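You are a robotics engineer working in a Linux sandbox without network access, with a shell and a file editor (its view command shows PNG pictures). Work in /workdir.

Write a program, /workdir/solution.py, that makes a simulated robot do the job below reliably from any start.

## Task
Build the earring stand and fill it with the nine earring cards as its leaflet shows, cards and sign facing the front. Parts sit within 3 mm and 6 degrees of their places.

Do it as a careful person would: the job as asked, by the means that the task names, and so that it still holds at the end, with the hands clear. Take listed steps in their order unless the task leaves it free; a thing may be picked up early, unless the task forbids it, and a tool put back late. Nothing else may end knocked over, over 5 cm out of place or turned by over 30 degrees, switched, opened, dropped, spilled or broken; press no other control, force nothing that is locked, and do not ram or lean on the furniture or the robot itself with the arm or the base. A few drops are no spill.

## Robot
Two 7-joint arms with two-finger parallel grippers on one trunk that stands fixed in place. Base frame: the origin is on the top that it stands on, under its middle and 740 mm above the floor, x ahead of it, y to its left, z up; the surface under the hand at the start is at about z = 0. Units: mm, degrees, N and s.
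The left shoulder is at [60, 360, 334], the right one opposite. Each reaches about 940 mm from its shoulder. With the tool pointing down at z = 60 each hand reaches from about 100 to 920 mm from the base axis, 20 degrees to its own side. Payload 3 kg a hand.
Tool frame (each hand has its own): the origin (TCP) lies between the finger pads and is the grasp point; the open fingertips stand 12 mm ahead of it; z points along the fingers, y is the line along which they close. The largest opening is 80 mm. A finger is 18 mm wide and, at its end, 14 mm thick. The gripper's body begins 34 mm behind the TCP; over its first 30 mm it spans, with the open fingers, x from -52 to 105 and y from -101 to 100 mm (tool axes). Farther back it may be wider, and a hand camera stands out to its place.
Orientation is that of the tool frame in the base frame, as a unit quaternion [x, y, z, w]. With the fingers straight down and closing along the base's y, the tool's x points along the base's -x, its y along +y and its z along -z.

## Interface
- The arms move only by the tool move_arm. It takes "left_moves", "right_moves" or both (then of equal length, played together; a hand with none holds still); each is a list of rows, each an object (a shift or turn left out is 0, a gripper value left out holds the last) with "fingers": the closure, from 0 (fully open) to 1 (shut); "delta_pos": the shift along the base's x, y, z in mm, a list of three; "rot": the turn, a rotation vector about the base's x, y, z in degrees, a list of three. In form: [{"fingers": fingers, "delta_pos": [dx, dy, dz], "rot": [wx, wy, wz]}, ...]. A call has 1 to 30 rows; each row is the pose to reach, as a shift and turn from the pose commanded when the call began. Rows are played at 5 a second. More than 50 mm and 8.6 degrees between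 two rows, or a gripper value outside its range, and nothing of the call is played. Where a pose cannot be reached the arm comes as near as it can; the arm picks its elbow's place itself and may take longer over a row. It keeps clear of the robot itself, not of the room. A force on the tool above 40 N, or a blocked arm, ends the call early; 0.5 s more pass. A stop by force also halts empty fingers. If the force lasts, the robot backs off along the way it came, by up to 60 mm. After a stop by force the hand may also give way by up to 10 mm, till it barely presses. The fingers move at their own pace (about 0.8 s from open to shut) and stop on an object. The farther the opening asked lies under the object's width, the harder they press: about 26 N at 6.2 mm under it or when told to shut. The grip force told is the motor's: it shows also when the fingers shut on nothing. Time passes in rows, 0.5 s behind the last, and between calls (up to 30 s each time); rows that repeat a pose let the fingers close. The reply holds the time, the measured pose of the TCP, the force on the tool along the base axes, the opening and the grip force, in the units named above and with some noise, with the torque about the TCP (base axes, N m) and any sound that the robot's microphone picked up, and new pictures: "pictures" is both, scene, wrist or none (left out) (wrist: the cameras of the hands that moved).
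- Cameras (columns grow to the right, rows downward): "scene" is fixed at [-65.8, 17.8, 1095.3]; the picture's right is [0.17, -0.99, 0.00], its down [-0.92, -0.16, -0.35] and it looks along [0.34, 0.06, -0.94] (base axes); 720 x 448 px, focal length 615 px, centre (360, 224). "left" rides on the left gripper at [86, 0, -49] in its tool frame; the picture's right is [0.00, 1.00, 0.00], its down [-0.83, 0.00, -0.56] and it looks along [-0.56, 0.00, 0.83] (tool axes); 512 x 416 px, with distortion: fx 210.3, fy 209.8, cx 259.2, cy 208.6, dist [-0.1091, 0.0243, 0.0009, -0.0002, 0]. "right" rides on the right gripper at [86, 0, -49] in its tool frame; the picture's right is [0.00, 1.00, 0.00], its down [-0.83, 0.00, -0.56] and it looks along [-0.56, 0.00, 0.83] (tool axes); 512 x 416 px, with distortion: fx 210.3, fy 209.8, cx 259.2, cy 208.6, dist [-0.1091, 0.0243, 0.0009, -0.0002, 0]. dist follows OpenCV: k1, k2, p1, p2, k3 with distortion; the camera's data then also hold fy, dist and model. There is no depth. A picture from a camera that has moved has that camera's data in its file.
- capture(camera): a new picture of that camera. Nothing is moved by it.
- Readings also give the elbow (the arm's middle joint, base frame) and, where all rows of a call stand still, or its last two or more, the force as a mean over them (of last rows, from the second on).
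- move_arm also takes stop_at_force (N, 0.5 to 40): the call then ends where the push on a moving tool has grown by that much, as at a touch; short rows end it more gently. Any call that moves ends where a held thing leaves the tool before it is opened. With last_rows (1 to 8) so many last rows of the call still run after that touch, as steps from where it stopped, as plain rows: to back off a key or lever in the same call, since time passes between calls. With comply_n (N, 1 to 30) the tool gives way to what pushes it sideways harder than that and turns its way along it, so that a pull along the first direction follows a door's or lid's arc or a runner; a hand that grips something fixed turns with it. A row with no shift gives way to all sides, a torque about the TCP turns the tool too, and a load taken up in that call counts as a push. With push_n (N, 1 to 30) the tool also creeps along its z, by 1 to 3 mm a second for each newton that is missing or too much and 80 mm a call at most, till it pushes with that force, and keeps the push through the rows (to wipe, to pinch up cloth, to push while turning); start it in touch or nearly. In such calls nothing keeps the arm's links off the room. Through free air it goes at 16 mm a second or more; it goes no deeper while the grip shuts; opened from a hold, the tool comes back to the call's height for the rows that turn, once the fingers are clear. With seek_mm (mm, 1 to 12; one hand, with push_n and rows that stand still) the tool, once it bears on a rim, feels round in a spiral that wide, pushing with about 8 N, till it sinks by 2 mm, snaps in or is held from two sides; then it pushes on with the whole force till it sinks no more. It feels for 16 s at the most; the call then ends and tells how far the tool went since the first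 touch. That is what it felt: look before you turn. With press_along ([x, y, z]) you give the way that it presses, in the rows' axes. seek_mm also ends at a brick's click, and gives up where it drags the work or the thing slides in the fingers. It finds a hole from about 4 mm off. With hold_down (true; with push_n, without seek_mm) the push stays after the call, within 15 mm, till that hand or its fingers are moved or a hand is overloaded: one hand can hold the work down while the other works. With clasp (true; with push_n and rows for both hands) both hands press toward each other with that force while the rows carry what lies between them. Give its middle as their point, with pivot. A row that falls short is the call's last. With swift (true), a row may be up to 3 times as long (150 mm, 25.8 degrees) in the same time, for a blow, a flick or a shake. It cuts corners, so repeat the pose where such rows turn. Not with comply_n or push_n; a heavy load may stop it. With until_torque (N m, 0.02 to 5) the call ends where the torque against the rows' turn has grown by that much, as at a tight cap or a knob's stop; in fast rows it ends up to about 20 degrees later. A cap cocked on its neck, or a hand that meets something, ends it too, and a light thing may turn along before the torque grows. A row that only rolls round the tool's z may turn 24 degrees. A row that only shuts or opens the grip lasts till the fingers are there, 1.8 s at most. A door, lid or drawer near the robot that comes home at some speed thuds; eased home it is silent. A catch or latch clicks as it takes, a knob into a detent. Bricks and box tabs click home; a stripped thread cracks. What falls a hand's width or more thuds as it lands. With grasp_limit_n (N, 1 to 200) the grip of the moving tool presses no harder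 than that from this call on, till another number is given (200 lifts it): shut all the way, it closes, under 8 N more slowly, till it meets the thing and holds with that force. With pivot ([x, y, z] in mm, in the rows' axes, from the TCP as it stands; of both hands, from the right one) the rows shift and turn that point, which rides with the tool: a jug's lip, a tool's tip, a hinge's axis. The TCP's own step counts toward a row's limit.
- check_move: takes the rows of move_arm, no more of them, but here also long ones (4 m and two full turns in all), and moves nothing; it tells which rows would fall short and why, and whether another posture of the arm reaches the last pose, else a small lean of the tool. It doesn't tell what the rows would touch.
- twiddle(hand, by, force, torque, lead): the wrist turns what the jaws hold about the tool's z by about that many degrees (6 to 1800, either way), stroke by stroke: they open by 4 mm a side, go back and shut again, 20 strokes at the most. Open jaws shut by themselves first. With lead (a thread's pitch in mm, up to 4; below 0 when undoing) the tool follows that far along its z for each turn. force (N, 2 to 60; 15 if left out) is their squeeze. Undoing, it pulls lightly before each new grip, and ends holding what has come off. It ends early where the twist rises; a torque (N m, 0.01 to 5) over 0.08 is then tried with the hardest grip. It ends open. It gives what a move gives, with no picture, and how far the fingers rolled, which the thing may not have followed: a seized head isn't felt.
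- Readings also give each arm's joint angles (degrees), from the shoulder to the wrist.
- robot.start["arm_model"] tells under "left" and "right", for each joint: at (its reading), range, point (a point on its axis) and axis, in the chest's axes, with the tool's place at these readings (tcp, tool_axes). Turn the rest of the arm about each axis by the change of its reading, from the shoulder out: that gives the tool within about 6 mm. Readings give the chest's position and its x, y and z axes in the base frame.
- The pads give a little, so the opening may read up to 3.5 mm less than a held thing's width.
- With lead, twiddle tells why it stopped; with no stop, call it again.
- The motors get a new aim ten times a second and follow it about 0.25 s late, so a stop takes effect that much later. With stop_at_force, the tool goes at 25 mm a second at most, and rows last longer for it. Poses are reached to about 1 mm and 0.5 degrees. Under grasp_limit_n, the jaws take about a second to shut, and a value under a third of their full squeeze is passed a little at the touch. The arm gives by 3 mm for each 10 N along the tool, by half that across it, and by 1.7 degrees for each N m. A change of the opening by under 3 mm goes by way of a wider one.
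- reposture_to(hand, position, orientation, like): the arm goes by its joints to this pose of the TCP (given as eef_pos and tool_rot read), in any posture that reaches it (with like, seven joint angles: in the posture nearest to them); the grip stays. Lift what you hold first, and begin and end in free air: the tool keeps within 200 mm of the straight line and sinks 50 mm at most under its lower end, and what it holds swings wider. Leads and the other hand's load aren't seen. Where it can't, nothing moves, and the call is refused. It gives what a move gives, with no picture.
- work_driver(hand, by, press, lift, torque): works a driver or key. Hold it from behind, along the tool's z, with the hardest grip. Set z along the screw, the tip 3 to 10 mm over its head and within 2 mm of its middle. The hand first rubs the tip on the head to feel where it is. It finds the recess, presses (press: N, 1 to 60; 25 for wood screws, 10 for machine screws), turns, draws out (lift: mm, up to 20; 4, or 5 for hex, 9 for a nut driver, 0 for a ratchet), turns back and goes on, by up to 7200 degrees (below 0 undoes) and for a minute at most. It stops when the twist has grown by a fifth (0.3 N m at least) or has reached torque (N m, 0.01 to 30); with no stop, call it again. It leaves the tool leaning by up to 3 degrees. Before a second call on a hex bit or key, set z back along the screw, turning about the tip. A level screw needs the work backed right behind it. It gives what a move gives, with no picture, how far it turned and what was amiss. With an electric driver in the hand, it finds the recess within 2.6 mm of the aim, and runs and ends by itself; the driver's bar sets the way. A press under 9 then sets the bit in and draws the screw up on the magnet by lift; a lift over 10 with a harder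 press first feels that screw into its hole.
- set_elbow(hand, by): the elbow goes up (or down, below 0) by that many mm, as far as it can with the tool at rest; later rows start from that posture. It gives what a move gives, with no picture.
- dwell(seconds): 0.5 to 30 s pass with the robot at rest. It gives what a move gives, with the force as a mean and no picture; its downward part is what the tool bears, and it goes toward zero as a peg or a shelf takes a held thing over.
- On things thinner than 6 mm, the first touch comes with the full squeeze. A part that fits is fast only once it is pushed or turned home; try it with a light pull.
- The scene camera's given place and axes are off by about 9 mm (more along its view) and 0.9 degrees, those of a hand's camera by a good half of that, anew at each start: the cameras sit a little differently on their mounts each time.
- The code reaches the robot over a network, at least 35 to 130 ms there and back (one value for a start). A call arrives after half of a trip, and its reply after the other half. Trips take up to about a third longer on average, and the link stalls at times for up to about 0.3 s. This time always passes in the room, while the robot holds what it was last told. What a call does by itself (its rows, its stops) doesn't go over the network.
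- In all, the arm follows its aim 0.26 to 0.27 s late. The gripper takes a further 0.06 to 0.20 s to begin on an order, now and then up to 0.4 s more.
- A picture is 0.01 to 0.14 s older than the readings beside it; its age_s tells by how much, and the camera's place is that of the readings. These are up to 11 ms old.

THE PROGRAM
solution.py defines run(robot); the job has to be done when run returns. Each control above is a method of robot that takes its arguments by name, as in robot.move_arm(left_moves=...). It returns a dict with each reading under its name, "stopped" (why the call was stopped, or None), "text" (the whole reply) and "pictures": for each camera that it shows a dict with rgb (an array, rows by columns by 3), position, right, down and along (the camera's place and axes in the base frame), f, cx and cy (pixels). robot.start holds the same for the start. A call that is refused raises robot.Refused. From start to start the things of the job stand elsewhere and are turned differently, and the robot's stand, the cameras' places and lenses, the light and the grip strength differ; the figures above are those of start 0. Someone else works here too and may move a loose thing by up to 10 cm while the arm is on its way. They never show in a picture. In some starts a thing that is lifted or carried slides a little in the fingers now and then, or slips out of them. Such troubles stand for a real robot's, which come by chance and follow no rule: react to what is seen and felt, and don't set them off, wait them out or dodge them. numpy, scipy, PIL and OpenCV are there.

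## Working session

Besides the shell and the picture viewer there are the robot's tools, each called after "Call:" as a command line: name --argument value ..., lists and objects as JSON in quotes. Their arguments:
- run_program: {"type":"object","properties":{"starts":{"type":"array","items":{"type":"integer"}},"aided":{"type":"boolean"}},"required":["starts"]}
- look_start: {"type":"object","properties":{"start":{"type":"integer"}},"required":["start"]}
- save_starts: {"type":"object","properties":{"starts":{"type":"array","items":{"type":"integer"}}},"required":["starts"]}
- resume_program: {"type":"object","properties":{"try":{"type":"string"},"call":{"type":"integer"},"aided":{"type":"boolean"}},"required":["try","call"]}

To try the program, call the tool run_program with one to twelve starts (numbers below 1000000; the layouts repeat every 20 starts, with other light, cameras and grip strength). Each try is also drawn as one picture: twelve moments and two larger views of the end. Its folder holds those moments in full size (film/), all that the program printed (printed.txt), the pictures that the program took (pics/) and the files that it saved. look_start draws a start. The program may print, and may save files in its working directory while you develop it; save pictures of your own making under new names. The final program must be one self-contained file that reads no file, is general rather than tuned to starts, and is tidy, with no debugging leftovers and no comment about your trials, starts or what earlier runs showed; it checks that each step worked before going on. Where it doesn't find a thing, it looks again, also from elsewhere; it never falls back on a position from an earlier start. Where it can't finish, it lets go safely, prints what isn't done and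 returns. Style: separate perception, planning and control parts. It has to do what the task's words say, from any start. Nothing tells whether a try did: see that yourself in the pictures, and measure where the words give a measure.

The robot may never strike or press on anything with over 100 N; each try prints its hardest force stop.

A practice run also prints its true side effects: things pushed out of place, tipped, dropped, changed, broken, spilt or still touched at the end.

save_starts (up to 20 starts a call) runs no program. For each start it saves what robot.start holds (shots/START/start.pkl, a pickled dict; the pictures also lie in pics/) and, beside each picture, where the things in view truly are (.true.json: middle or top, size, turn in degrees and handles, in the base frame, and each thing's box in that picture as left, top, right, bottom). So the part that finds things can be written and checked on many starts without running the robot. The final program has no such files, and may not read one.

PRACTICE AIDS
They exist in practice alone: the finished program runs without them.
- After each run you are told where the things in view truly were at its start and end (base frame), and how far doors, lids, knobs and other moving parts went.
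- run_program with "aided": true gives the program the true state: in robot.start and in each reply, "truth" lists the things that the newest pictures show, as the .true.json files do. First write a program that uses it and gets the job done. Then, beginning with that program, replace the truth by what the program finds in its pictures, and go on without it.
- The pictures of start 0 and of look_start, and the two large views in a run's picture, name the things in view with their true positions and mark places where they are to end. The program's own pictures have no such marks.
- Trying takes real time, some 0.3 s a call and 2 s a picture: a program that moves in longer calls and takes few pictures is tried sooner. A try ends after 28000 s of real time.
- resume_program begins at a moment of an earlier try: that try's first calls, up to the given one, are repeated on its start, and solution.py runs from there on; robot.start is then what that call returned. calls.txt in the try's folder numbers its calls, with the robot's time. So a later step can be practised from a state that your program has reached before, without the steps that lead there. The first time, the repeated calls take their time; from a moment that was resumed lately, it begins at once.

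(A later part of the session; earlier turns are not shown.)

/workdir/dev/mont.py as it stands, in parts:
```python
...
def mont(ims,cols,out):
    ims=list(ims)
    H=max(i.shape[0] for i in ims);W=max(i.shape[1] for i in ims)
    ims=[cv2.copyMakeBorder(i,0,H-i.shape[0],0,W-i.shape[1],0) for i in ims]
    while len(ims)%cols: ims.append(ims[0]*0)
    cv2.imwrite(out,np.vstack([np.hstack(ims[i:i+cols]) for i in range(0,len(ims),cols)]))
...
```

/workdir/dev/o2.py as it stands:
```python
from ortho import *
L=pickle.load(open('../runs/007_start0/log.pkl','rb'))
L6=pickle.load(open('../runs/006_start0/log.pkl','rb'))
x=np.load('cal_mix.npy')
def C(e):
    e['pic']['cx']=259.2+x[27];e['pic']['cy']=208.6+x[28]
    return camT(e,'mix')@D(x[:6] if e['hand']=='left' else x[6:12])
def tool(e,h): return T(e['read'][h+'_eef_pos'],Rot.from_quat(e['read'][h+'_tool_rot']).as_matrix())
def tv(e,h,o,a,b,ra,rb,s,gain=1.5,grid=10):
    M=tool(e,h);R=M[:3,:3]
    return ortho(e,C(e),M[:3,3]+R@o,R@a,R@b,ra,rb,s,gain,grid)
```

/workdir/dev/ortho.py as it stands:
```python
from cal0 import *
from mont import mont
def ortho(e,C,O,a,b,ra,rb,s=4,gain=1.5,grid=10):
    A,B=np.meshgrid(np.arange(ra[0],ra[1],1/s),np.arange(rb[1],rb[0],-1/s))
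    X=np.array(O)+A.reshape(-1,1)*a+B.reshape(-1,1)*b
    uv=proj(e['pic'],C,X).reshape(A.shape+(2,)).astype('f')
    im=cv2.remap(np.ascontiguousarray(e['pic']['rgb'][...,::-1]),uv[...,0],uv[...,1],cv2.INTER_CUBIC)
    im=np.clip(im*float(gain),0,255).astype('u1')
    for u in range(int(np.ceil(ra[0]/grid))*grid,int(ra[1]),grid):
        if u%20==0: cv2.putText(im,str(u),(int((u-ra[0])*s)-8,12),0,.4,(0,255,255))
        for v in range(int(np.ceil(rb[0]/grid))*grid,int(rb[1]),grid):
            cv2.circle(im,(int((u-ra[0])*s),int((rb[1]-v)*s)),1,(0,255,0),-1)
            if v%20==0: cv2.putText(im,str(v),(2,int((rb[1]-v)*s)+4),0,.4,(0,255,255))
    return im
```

Call:
run_program --starts '[0]' --aided true

```text
start 0: the program crashed; ended at 68 s after 44 calls; force stops 0; side effects: none; picture: runs/008_start0/film.png
truly, at the start (base frame, mm): stepped cheek middle [282.0, -97.0, 66.0], turned -85.0 degrees; sign post middle [381.0, -88.0, 112.0], turned -85.0 degrees; stepped cheek middle [285.0, -141.0, 66.0], turned -85.0 degrees; sign post middle [385.0, -132.0, 112.0], turned -85.0 degrees; slotted rail middle [346.0, -209.0, 10.0], turned -1.0 degrees; slotted rail middle [391.0, -254.0, 10.0], turned 2.0 degrees; slotted rail middle [287.0, -339.0, 10.0], turned 11.0 degrees; earring sign middle [428.0, 361.0, 18.0], turned -107.0 degrees; pink drop earring card middle [235.0, 308.0, 38.0], turned -87.0 degrees; daisy earring card middle [231.0, 367.0, 38.0], turned -87.0 degrees; pink drop earring card middle [280.0, 311.0, 38.0], turned -87.0 degrees; daisy earring card middle [276.0, 370.0, 38.0], turned -87.0 degrees; yellow hoop earring card middle [238.0, 249.0, 38.0], turned -87.0 degrees; daisy earring card middle [321.0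, 372.0, 38.0], turned -87.0 degrees; yellow hoop earring card middle [283.0, 252.0, 38.0], turned -87.0 degrees; pink drop earring card middle [324.0, 313.0, 38.0], turned -87.0 degrees
truly, at the end (base frame, mm): stepped cheek middle [282.0, -97.0, 66.0], turned -85.0 degrees; sign post middle [381.0, -88.0, 112.0], turned -85.0 degrees; stepped cheek middle [285.0, -141.0, 66.0], turned -85.0 degrees; sign post middle [385.0, -132.0, 112.0], turned -85.0 degrees; slotted rail middle [346.0, -209.0, 10.0], turned -1.0 degrees; slotted rail middle [391.0, -254.0, 10.0], turned 2.0 degrees; slotted rail middle [287.0, -339.0, 10.0], turned 11.0 degrees; earring sign middle [428.0, 361.0, 18.0], turned -107.0 degrees; pink drop earring card middle [235.0, 308.0, 38.0], turned -87.0 degrees; daisy earring card middle [231.0, 367.0, 38.0], turned -87.0 degrees; daisy earring card middle [276.0, 370.0, 38.0], turned -87.0 degrees; daisy earring card middle [321.0, 372.0, 38.0], turned -87.0 degrees; pink drop earring card middle [324.0, 313.0, 38.0], turned -87.0 degrees; yellow hoop earring card middle [328.0, 254.0, 38.0], turned -87.0 degrees; card block middle [283.0, 311.0, 8.0], turned -87.0 degrees; black filler log middle [415.0, -415.0, 18.0], turned -150.0 degrees

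   mv [  0.1    1.   -40.2    0.    -0.     0.49] -> [ 0.3  1.   0.7 -0.   0.   0. ] 
   mv [ -0.3  -1.  -10.7   0.   -0.   -0. ] -> [ 0.1   0.1   0.   -0.   -0.    0.16] 
   mv [-0.1  -0.1  -5.    0.    0.   -0.16] -> [-1.1   0.   -0.2  -0.   -0.    0.16] 
   mv [ 1.1  -0.   -2.8   0.    0.   -0.16] -> [ 0.6   0.    0.4  -0.   -0.    0.16] 
   mv [ -0.6   -0.   -20.4    0.     0.    -0.16] -> [ 0.2 -0.3 -1.  -0.   0.  -0.4] 
   dwell [ 0.2 -0.4 -0.8 -0.   0.  -0.4]
rep [400. 100. 300.] [  36.05  -18.43    1.31  143.49    0.5    54.94 -143.  ] dq [-0.65 -0.07  0.59  0.01  0.3   0.06  0.  ] [-0.1   0.1  -0.3   0.    0.11  0.23] move 242.0 dt 6.4 2.1 None
   mv [ 0.1  -0.1   0.3  -0.   -0.11 -0.23] -> [-0.2  -0.1  -0.2  -0.    0.11 -0.34] 
   mv [ 0.2   0.1   0.2   0.   -0.11  0.34] -> [ 0.4   0.    0.9   0.11 -0.23 -0.  ] 
   mv [-0.4  -0.   -0.9  -0.11  0.23  0.  ] -> [ 0.4   0.2  -1.    0.11 -0.23 -0.  ] 
   mv [ -0.4   -0.2  -39.    -0.11   0.23   0.  ] -> [-1.3   0.6   0.3  -0.11  0.23 -0.  ] 
   mv [  1.3   -0.6  -10.3    0.11  -0.23   0.  ] -> [ 0.7  -1.    0.6  -0.11  0.23 -0.  ] 
   mv [-0.7   1.   -5.6   0.11 -0.23  0.  ] -> [-0.4   0.   -0.2   0.   -0.34 -0.  ] 
   mv [ 0.4  -0.   -2.8  -0.    0.34  0.  ] -> [ 0.6   0.    0.3  -0.11  0.23 -0.  ] 
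   mv [ -0.6   -0.   -20.3    0.11  -0.23   0.  ] -> [-0.6   0.6  -0.3   0.   -0.23 -0.  ] 
   dwell [-0.6   0.6  -0.2   0.   -0.23 -0.  ]
rep [290. 420. 250.] [-89.52 -75.61  53.88 165.32  57.3  108.91  13.  ] dq [-1.88 -2.59  1.12 -0.22  1.    2.39 -1.6 ] [ 0.3   0.4  -0.4   0.09 -0.25 -0.03] move 156.0 dt 4.4 1.7 None
rep [290. 420. 250.] [ -86.74  -72.28   52.15  165.74   55.9   105.51 -165.  ] dq [ 5.54  5.58 -3.85  0.76 -2.9  -5.91  4.  ] [ 0.1  -0.4   0.2   0.09  0.13  0.22] move 176.0 dt 4.8 1.6 None
Traceback (most recent call last):
  File "solution.py", line 271, in run
    rep('left',shift(275,420,150)@turn(y=-7)@turn(x=-25)@turn(z=-90)@D)
    ~~~^^^^^^^^^^^^^^^^^^^^^^^^^^^^^^^^^^^^^^^^^^^^^^^^^^^^^^^^^^^^^^^^
  File "solution.py", line 251, in rep
    Q=ch[h].postures(T); q=Q[ch[h].strain(Q).argmin()]; t=st['r']['t'];t0=time.time();q0=np.array(st['r'][h+'_joint angles'])
                             ~~~~~~~~~~~~~~~~~~~~~~^^
ValueError: attempt to get argmin of an empty sequence
```

```bash
cd /workdir; cut -c1-900 $(ls -d runs/*_start0 | tail -1)/printed.txt | head -52
```

```text
rep [ 420. -400.  350.] [ -7.7  -34.16   1.22 148.78   0.76  65.38  -7.  ] dq [ 0.5   0.06 -0.52 -0.08 -0.16  0.12  0.  ] [-0.1  -0.4  -0.3   0.23  0.11  0.  ] move 33.0 dt 1.8 0.6 None
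]
right_eef_pos: [419.9, -400.4, 349.7]
right_tool_rot: [0.0, 1.0, 0.002, -0.001]
right_wrist_force: [-0.1, 0.0, -0.5]
right_torque: [0.02, -0.01, -0.01]
right_width: 79.8
right_grasp_force: 0.1
right_joint angles: [-7.2, -34.1, 0.7, 148.7, 0.6, 65.5, -7.0]
right_elbow: [-49.6, -343.8, 640.8]
chest position: [-0.2, -0.0, 334.2]
chest axes: [[1.0, -0.0002, 0.0], [0.0002, 1.0, 0.0], [0.0, 0.0, 1.0]]
{'stopped': None, 'text': "left hand would fall short: row 2 (row 2: the arm would meet the robot's body; short by 143.0 mm and 0.0 degrees; no clear posture reaches the last pose from here)", 'left hand would fall short': "row 2 (row 2: the arm would meet the robot's body; short by 143.0 mm and 0.0 degrees; no clear posture reaches the last pose from here)", 'truth': [{'name': 'stepped cheek', 'centre': [282.0, -97.0, 66.0], 'size': [6.0, 127.0, 120.0], 'yaw': -85.0, 'tilt': 0, 'foot_top_z': [6.0, 126.0]}, {'name': 'sign post', 'centre': [381.0, -88.0, 112.0], 'size': [12.0, 12.0, 212.0], 'yaw': -85.0, 'tilt': 0, 'foot_top_z': [6.0, 218.0]}, {'name': 'stepped cheek', 'centre': [285.0, -141.0, 66.0], 'size': [6.0, 127.0, 120.0], 'yaw': -85.0, 'tilt': 0, 'foot_top_z': [6.0, 126.0]}, {'name': 'sign post', 'centre': [385.0, -132.0, 112.0], 'size': [12.0, 12.0, 212.0], 'yaw': -85.0, 'tilt': 
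rep [330. 100. 300.] [ 41.9  -28.54   1.96 152.19   1.12  56.34  43.  ] dq [-0.6  -0.06  0.64  0.11  0.18 -0.04 -0.1 ] [-0.1   0.1  -0.2   0.11 -0.11  0.  ] move 37.0 dt 1.8 0.6 None
   mv [ 0.1  -0.1   0.2  -0.11  0.11 -0.  ] -> [ 0.2  0.1 -0.2  0.   0.   0. ] 
   mv [-0.2 -0.1  0.2 -0.  -0.  -0. ] -> [ 0.1  0.1 -0.2  0.   0.   0. ] 
   mv [-0.1 -0.1  0.2 -0.  -0.  -0. ] -> [ 0.2 -0.8  0.9  0.   0.   0. ] 
   mv [ -0.2   0.8 -40.9  -0.   -0.   -0. ] -> [ 1.1  0.5 -0.8  0.   0.   0. ] 
   mv [-1.1 -0.5 -9.2 -0.  -0.  -0. ] -> [ 0.1 -0.5 -0.1  0.   0.   0. ] 
   mv [-0.1  0.5 -4.9 -0.  -0.  -0. ] -> [-0.5  0.6 -0.1  0.   0.   0. ] 
   mv [ 0.5 -0.6 -2.9 -0.  -0.  -0. ] -> [-1.1 -0.7  0.3  0.   0.   0. ] 
   mv [  1.1   0.7 -20.3  -0.   -0.   -0. ] -> [ 0.6 -0.2  0.4  0.   0.   0. ] 
   dwell [ 0.7 -0.2  0.6  0.   0.   0. ]
rep [330.  30. 300.] [ 51.7  -18.73  -0.97 143.77  -0.38  54.96 -39.  ] dq [ 0.4  -0.17 -0.33  0.13 -0.22 -0.06  0.3 ] [-0.3   0.3   0.2   0.   -0.16 -0.  ] move 82.0 dt 2.7 0.9 None
   mv [ 0.3  -0.3  -0.2  -0.    0.16  0.  ] -> [ 0.   -0.7   0.1   0.   -0.16  0.16] 
   mv [-0.    0.7  -0.1  -0.    0.16 -0.16] -> [-0.5   0.1   0.1  -0.08  0.4  -0.4 ] 
   mv [ 0.5  -0.1  -0.1   0.08 -0.4   0.4 ] -> [-0.5   0.2   0.1   0.   -0.16  0.16] 
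   mv [  0.5   -0.2  -40.1   -0.     0.16  -0.16] -> [ 0.6   0.2  -1.2   0.   -0.16  0.16] 
   mv [-0.6  -0.2  -8.8  -0.    0.16 -0.16] -> [ 0.6  -0.6   0.5   0.   -0.16  0.16] 
   mv [-0.6   0.6  -5.5  -0.    0.16 -0.16] -> [-0.2   0.3  -0.4  -0.08  0.4  -0.4 ] 
   mv [ 0.2  -0.3  -2.6   0.08 -0.4   0.4 ] -> [ 0.5   0.3  -0.1   0.   -0.16  0.16] 
   mv [ -0.5   -0.3  -19.9   -0.     0.16  -0.16] -> [-0.4   0.4   1.3   0.   -0.16  0.16] 
   dwell [-0.4   0.4   1.4   0.   -0.16  0.16]
rep [330. 150. 300.] [ -6.78 -46.91  42.23 155.34  32.3   66.73 101.  ] dq [-1.82 -1.29  1.47 -0.14  1.5   1.07 -1.2 ] [-0.2   0.2   0.2  -0.   -0.    0.16] move 140.0 dt 4.1 1.3 None
   mv [ 0.2  -0.2  -0.2   0.    0.   -0.16] -> [-0.2  0.1  0.2 -0.   0.   0. ] 
   mv [ 0.2 -0.1 -0.2  0.  -0.  -0. ] -> [ 0.7   0.2  -1.   -0.   -0.    0.16] 
   mv [-0.7  -0.2   1.    0.    0.   -0.16] -> [-0.1  -1.    0.2  -0.    0.   -0.49] 
   mv [  0.1    1.   -40.2    0.    -0.     0.49] -> [ 0.3  1.   0.7 -0.   0.   0. ] 
   mv [ -0.3  -1.  -10.7   0.   -0.   -0. ] -> [ 0.1   0.1   0.   -0.   -0.    0.16] 
   mv [-0.1  -0.1  -5.    0.    0.   -0.16] -> [-1.1   0.   -0.2  -0.   -0.    0.16] 
   mv [ 1.1  -0.   -2.8   0.    0.   -0.16] -> [ 0.6   0.    0.4  -0.   -0.    0.16] 
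   mv [ -0.6   -0.   -20.4    0.     0.    -0.16] -> [ 0.2 -0.3 -1.  -0.   0.  -0.4] 
   dwell [ 0.2 -0.4 -0.8 -0.   0.  -0.4]
rep [400. 100. 300.] [  36.05  -18.43    1.31  143.49    0.5    54.94 -143.  ] dq [-0.65 -0.07  0.59  0.01  0.3   0.06  0.  ] [-0.1   0.1  -0.3   0.    0.11  0.23] move 242.0 dt 6.4 2.1 None
   mv [ 0.1  -0.1   0.3  -0.   -0.11 -0.23] -> [-0.2  -0.1  -0.2  -0.    0.11 -0.34] 
   mv [ 0.2   0.1   0.2   0.   -0.11  0.34] -> [ 0.4   0.    0.9   0.11 -0.23 -0.  ] 
   mv [-0.4  -0.   -0.9  -0.11  0.23  0.  ] -> [ 0.4   0.2  -1.    0.11 -0.23 -0.  ] 
   mv [ -0.4   -0.2  -39.    -0.11   0.23   0.  ] -> [-1.3   0.6   0.3  -0.11  0.23 -0.  ] 
   mv [  1.3   -0.6  -10.3    0.11  -0.23   0.  ] -> [ 0.7  -1.    0.6  -0.11  0.23 -0.  ] 
   mv [-0.7   1.   -5.6   0.11 -0.23  0.  ] -> [-0.4   0.   -0.2   0.   -0.34 -0.  ] 
   mv [ 0.4  -0.   -2.8  -0.    0.34  0.  ] -> [ 0.6   0.    0.3  -0.11  0.23 -0.  ] 
   mv [ -0.6   -0.   -20.3    0.11  -0.23   0.  ] -> [-0.6   0.6  -0.3   0.   -0.23 -0.  ] 
```

```bash
cd /workdir/dev; export OMP_NUM_THREADS=1; python3 - <<'E'
from o2 import *
seen={}
for e in L+L6:
    for t in e['cap'].get('truth',[])+e['read'].get('truth',[]): seen.setdefault(t['name'],t)
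for k,t in seen.items():
    if not any(w in k for w in('earring card','cheek','rail','post','sign')): print(t)
def fr(a): a=np.radians(a);return np.array([np.cos(a),np.sin(a),0]),np.array([-np.sin(a),np.cos(a),0])
u,v=fr(5);u2,v2=fr(3);z=np.array([0,0,1.])
a=ortho(L6[27],C(L6[27]),[283.5,-119,26],u,v,(-90,130),(-55,55),4,2)
b=ortho(L6[13],C(L6[13]),[283,311,17],v2,u2,(-110,110),(-75,75),4,2.5)
c=ortho(L6[18],C(L6[18]),np.array([283.5,-119,0])+25*v,u,z,(-90,130),(-10,140),4,2)
d=ortho(L6[9],C(L6[9]),np.array([283,311,0])-84*v2,u2,z,(-110,110),(-10,100),4,2.5)
e=ortho(L6[23],C(L6[23]),[0,122,0],np.array([1.,0,0]),z,(480,760),(-10,300),2,1.2,20)
f=ortho(L6[24],C(L6[24]),np.array([283,311,0])-84*v2,u2,z,(-110,110),(-10,100),4,1.5)
mont([a,d,b,c,e,f],2,'../view/a.png')
E
```

```text
(no output)
```

View /workdir/view/a.png

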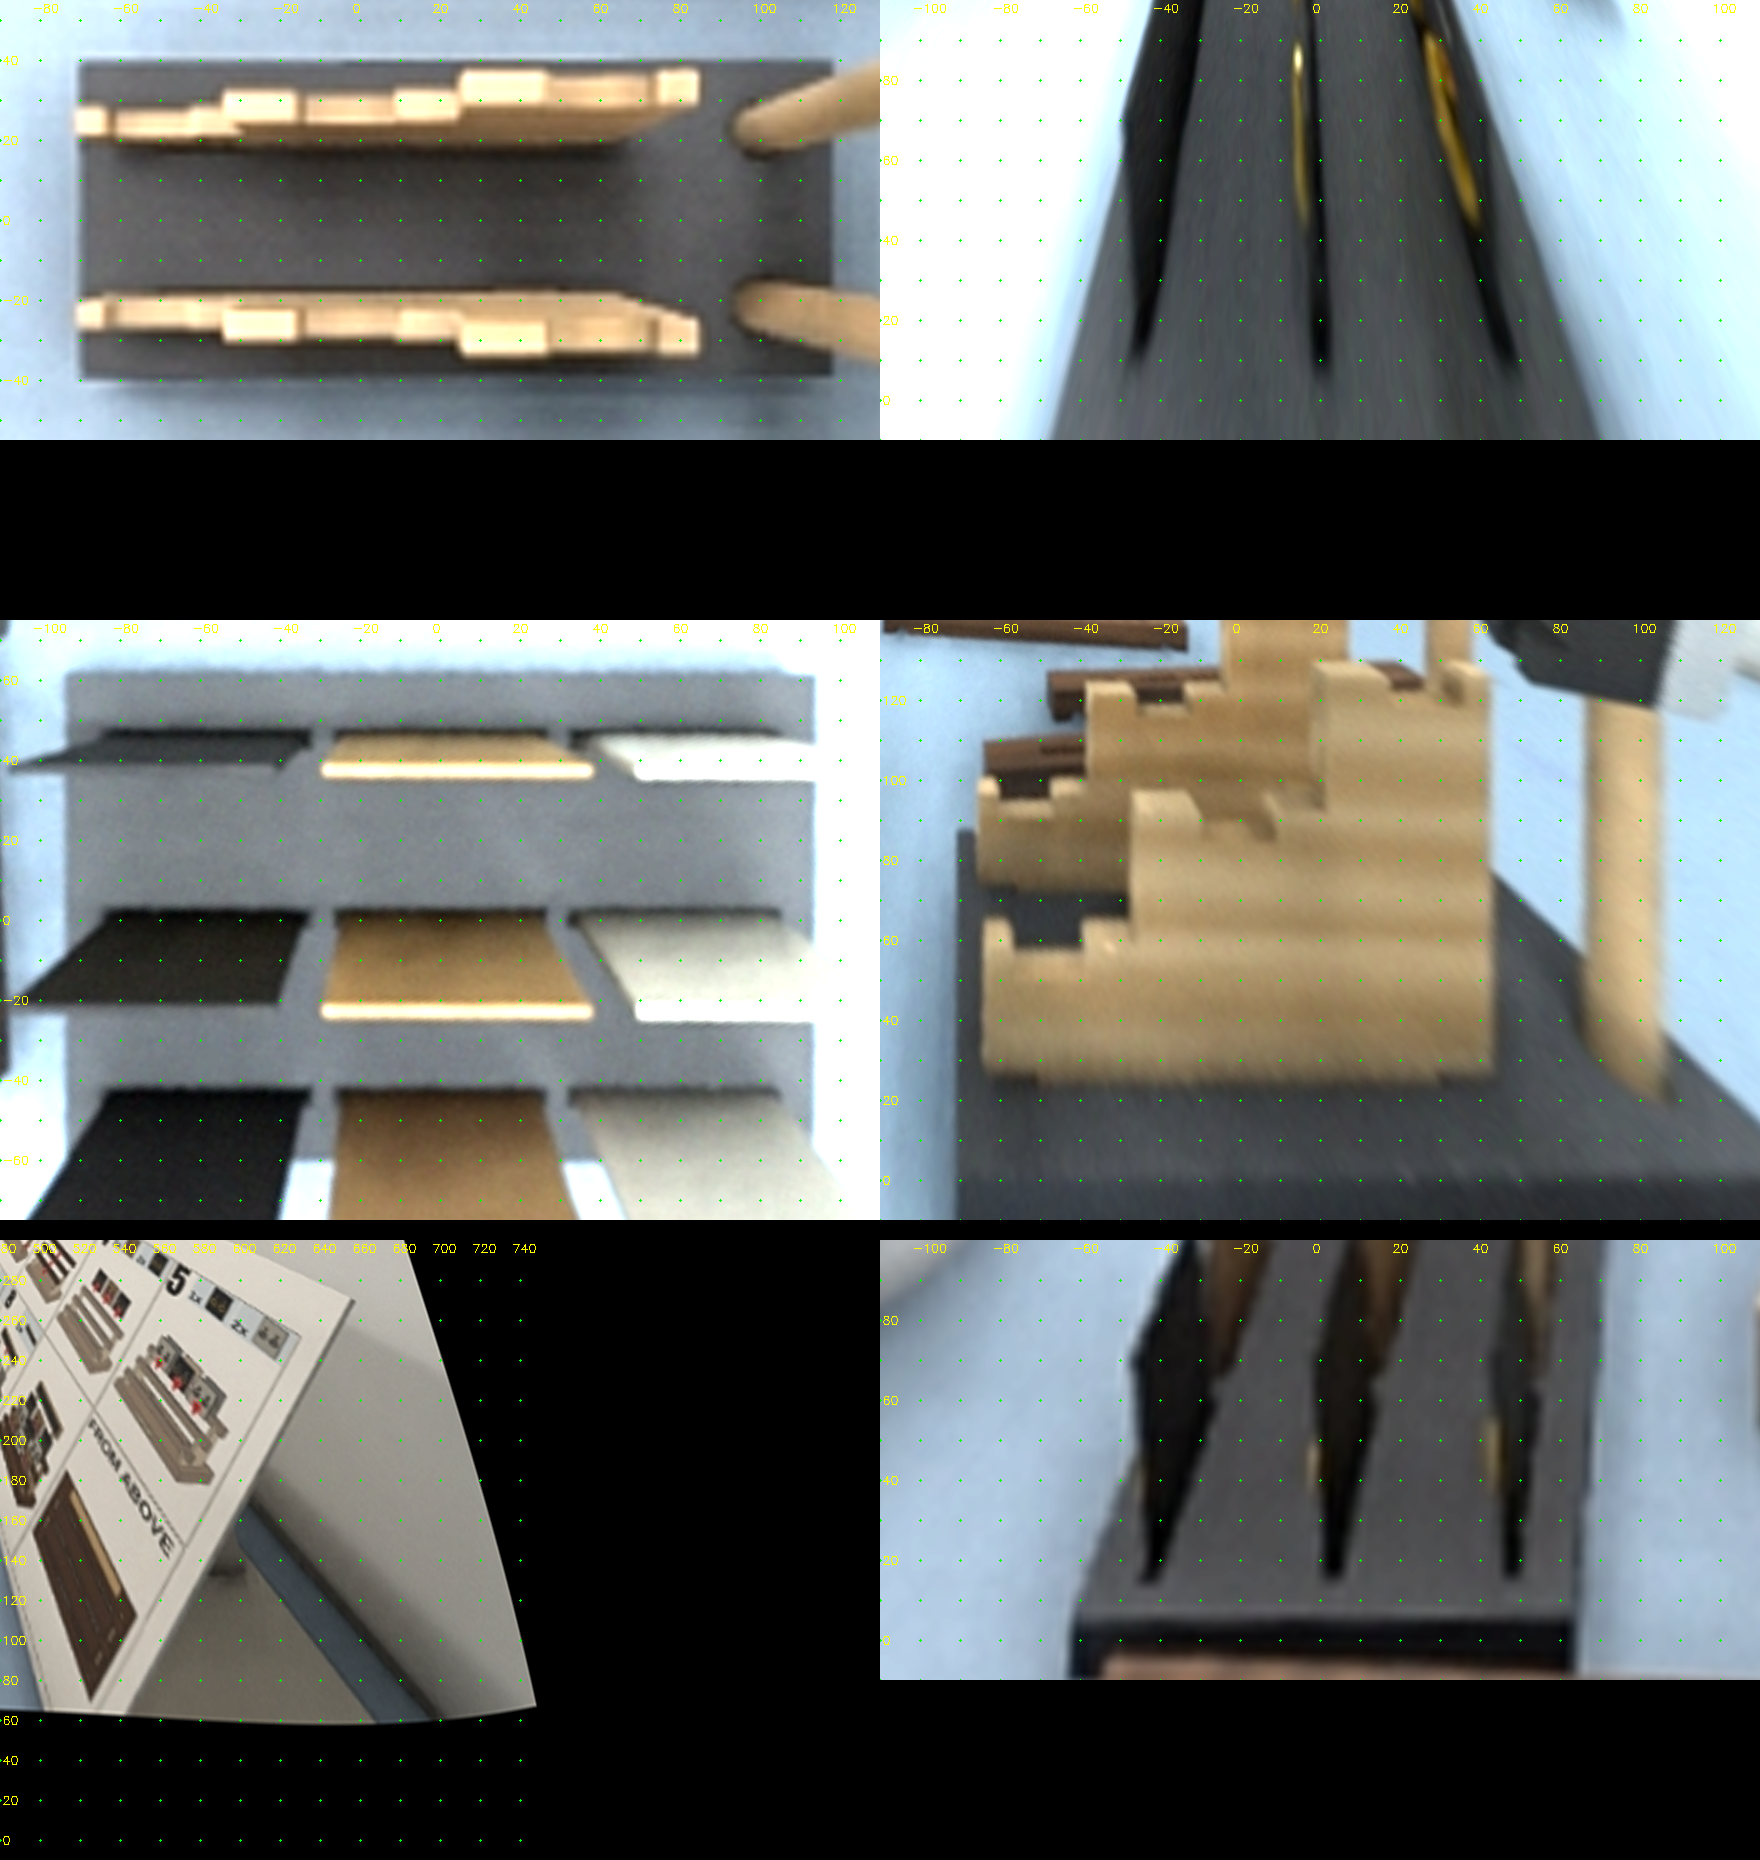

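```bash
cd /workdir; ls; ls dev dev/src runs; cat dev/src/00_geometry.py
```

```text
dev
pics
runs
shots
solution.py
start0
view
dev:
cal0.py
cal1.py
cal_cam.npy
cal_eef.npy
cal_mix.npy
layouts.py
mont.py
o2.py
ortho.py
src
xlib.py

dev/src:
00_geometry.py
30_kinematics.py

runs:
003_start5
004_start0
006_start0
007_start0
008_start0
"""Builds the earring stand and fills it with its nine cards, as the leaflet shows.

The file has five parts: geometry, the shapes of the kit and of the robot, perception, planning and control.
The job at the end ties them together. Lengths are in mm, angles in degrees, poses are 4 x 4 matrices.
"""
import itertools
from dataclasses import dataclass, field

import cv2
import numpy as np
from scipy.spatial.transform import Rotation

HANDS = ("left", "right")
OTHER = {"left": "right", "right": "left"}


class Trouble(Exception):
    """A step did not work out."""


# ======================================================================================================
# Geometry
# ======================================================================================================

def pose_of(position, rotation=None):
    pose = np.eye(4)
    pose[:3, 3] = position
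    if rotation is not None:
        pose[:3, :3] = rotation
    return pose


def shift(x=0.0, y=0.0, z=0.0):
    return pose_of((x, y, z))


def turn(x=0.0, y=0.0, z=0.0):
    return pose_of((0, 0, 0), cv2.Rodrigues(np.radians([float(x), y, z]))[0])


def motion(six):
    """The pose for a shift and a rotation vector."""
    return shift(*six[:3]) @ turn(*six[3:])


def six_of(pose):
    return np.r_[pose[:3, 3], Rotation.from_matrix(pose[:3, :3]).as_rotvec(degrees=True)]


def inverse(pose):
    return pose_of(-pose[:3, :3].T @ pose[:3, 3], pose[:3, :3].T)


def carry(pose, points):
    return np.asarray(points) @ pose[:3, :3].T + pose[:3, 3]


def apart(a, b):
    """The distance and the angle between two poses."""
    six = six_of(inverse(a) @ b)
    return np.linalg.norm(six[:3]), np.linalg.norm(six[3:])


def between(a, b, share):
    """The pose at that share of the straight way from a to b."""
    return a @ motion(six_of(inverse(a) @ b) * share)


def heading(pose):
    return np.degrees(np.arctan2(pose[1, 0], pose[0, 0]))


def unit(vectors):
    return vectors / np.maximum(np.linalg.norm(vectors, axis=-1, keepdims=True), 1e-9)


def dot(a, b):
    return np.sum(a * b, axis=-1)


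@dataclass
class Boxes:
    """Turned boxes: their middles, their axes as columns and their half sizes."""
    middle: np.ndarray
    axes: np.ndarray
    half: np.ndarray

    @staticmethod
    def of(spans):
        """From rows of (x from, x to, y from, y to, z from, z to)."""
        spans = np.array(spans, float).reshape(-1, 3, 2)
        return Boxes(spans.mean(2), np.tile(np.eye(3), (len(spans), 1, 1)), np.abs(np.diff(spans)[..., 0]) / 2)

    @staticmethod
    def join(groups):
        groups = [Boxes.of([])] + list(groups)
        return Boxes(*(np.concatenate([getattr(g, name) for g in groups]) for name in ("middle", "axes", "half")))

    def at(self, poses):
        """These boxes at one pose, or at each of several poses."""
        poses = np.reshape(poses, (-1, 1, 4, 4))
        middle = (poses[..., :3, :3] @ self.middle[..., None])[..., 0] + poses[..., :3, 3]
        return Boxes(middle.reshape(-1, 3), (poses[..., :3, :3] @ self.axes).reshape(-1, 3, 3),
                     np.tile(self.half, (len(poses), 1)))

    def grown(self, margin):
        return Boxes(self.middle, self.axes, self.half + margin)

    def distances(self, points):
        """From each point (rows) to each box (columns)."""
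        local = np.tensordot(points, self.axes, (1, 1)) - np.einsum("bi,bij->bj", self.middle, self.axes)
        return np.linalg.norm(np.maximum(np.abs(local) - self.half, 0), axis=2)

    def gaps(self, others, enough):
        """For each box the least gap to the other boxes (below 0: the overlap), or `enough` if it is wider."""
        gaps = np.full(len(self.middle), float(enough))
        near = others.distances(self.middle) - np.linalg.norm(self.half, axis=1)[:, None] < enough
        i, j = np.nonzero(near)
        a, b = self.half[i], others.half[j]
        rot = self.axes[i].transpose(0, 2, 1) @ others.axes[j]
        t = np.einsum("ni,nij->nj", others.middle[j] - self.middle[i], self.axes[i])
        size = np.abs(rot)
        gap = np.maximum((np.abs(t) - a - dot(size, b[:, None])).max(1, initial=-1e9),
                         (np.abs(np.einsum("ni,nij->nj", t, rot)) - b
                          - np.einsum("ni,nij->nj", a, size)).max(1, initial=-1e9))
        for (m, m1, m2), (n, n1, n2) in itertools.product(((0, 1, 2), (1, 2, 0), (2, 0, 1)), repeat=2):
            length = np.hypot(rot[:, m1, n], rot[:, m2, n])
            across = (np.abs(t[:, m2] * rot[:, m1, n] - t[:, m1] * rot[:, m2, n])
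                      - a[:, m1] * size[:, m2, n] - a[:, m2] * size[:, m1, n]
                      - b[:, n1] * size[:, m, n2] - b[:, n2] * size[:, m, n1])
            gap = np.where(length > 0.05, np.maximum(gap, across / np.maximum(length, 0.05)), gap)
        np.minimum.at(gaps, i, gap)
        return gaps

    def hide(self, eye, points):
        """Which of the points lie behind a box, seen from the eye."""
        hidden = np.zeros(len(points), bool)
        rays = points - eye
        offset = self.middle - eye
        reach = np.linalg.norm(self.half, axis=1)
        along = unit(rays) @ offset.T
        i, j = np.nonzero((dot(offset, offset) - along ** 2 < reach ** 2) & (along > -reach))
        origin = np.einsum("bi,bij->bj", -offset, self.axes)[j]
        ray = np.einsum("ni,nij->nj", rays[i], self.axes[j])
        ray[np.abs(ray) < 1e-9] = 1e-9
        middle, spread = -origin / ray, self.half[j] / np.abs(ray)
        enter, leave = (middle - spread).max(1, initial=0), (middle + spread).min(1, initial=1)
        hidden[i[enter < leave]] = True
        return hidden
```

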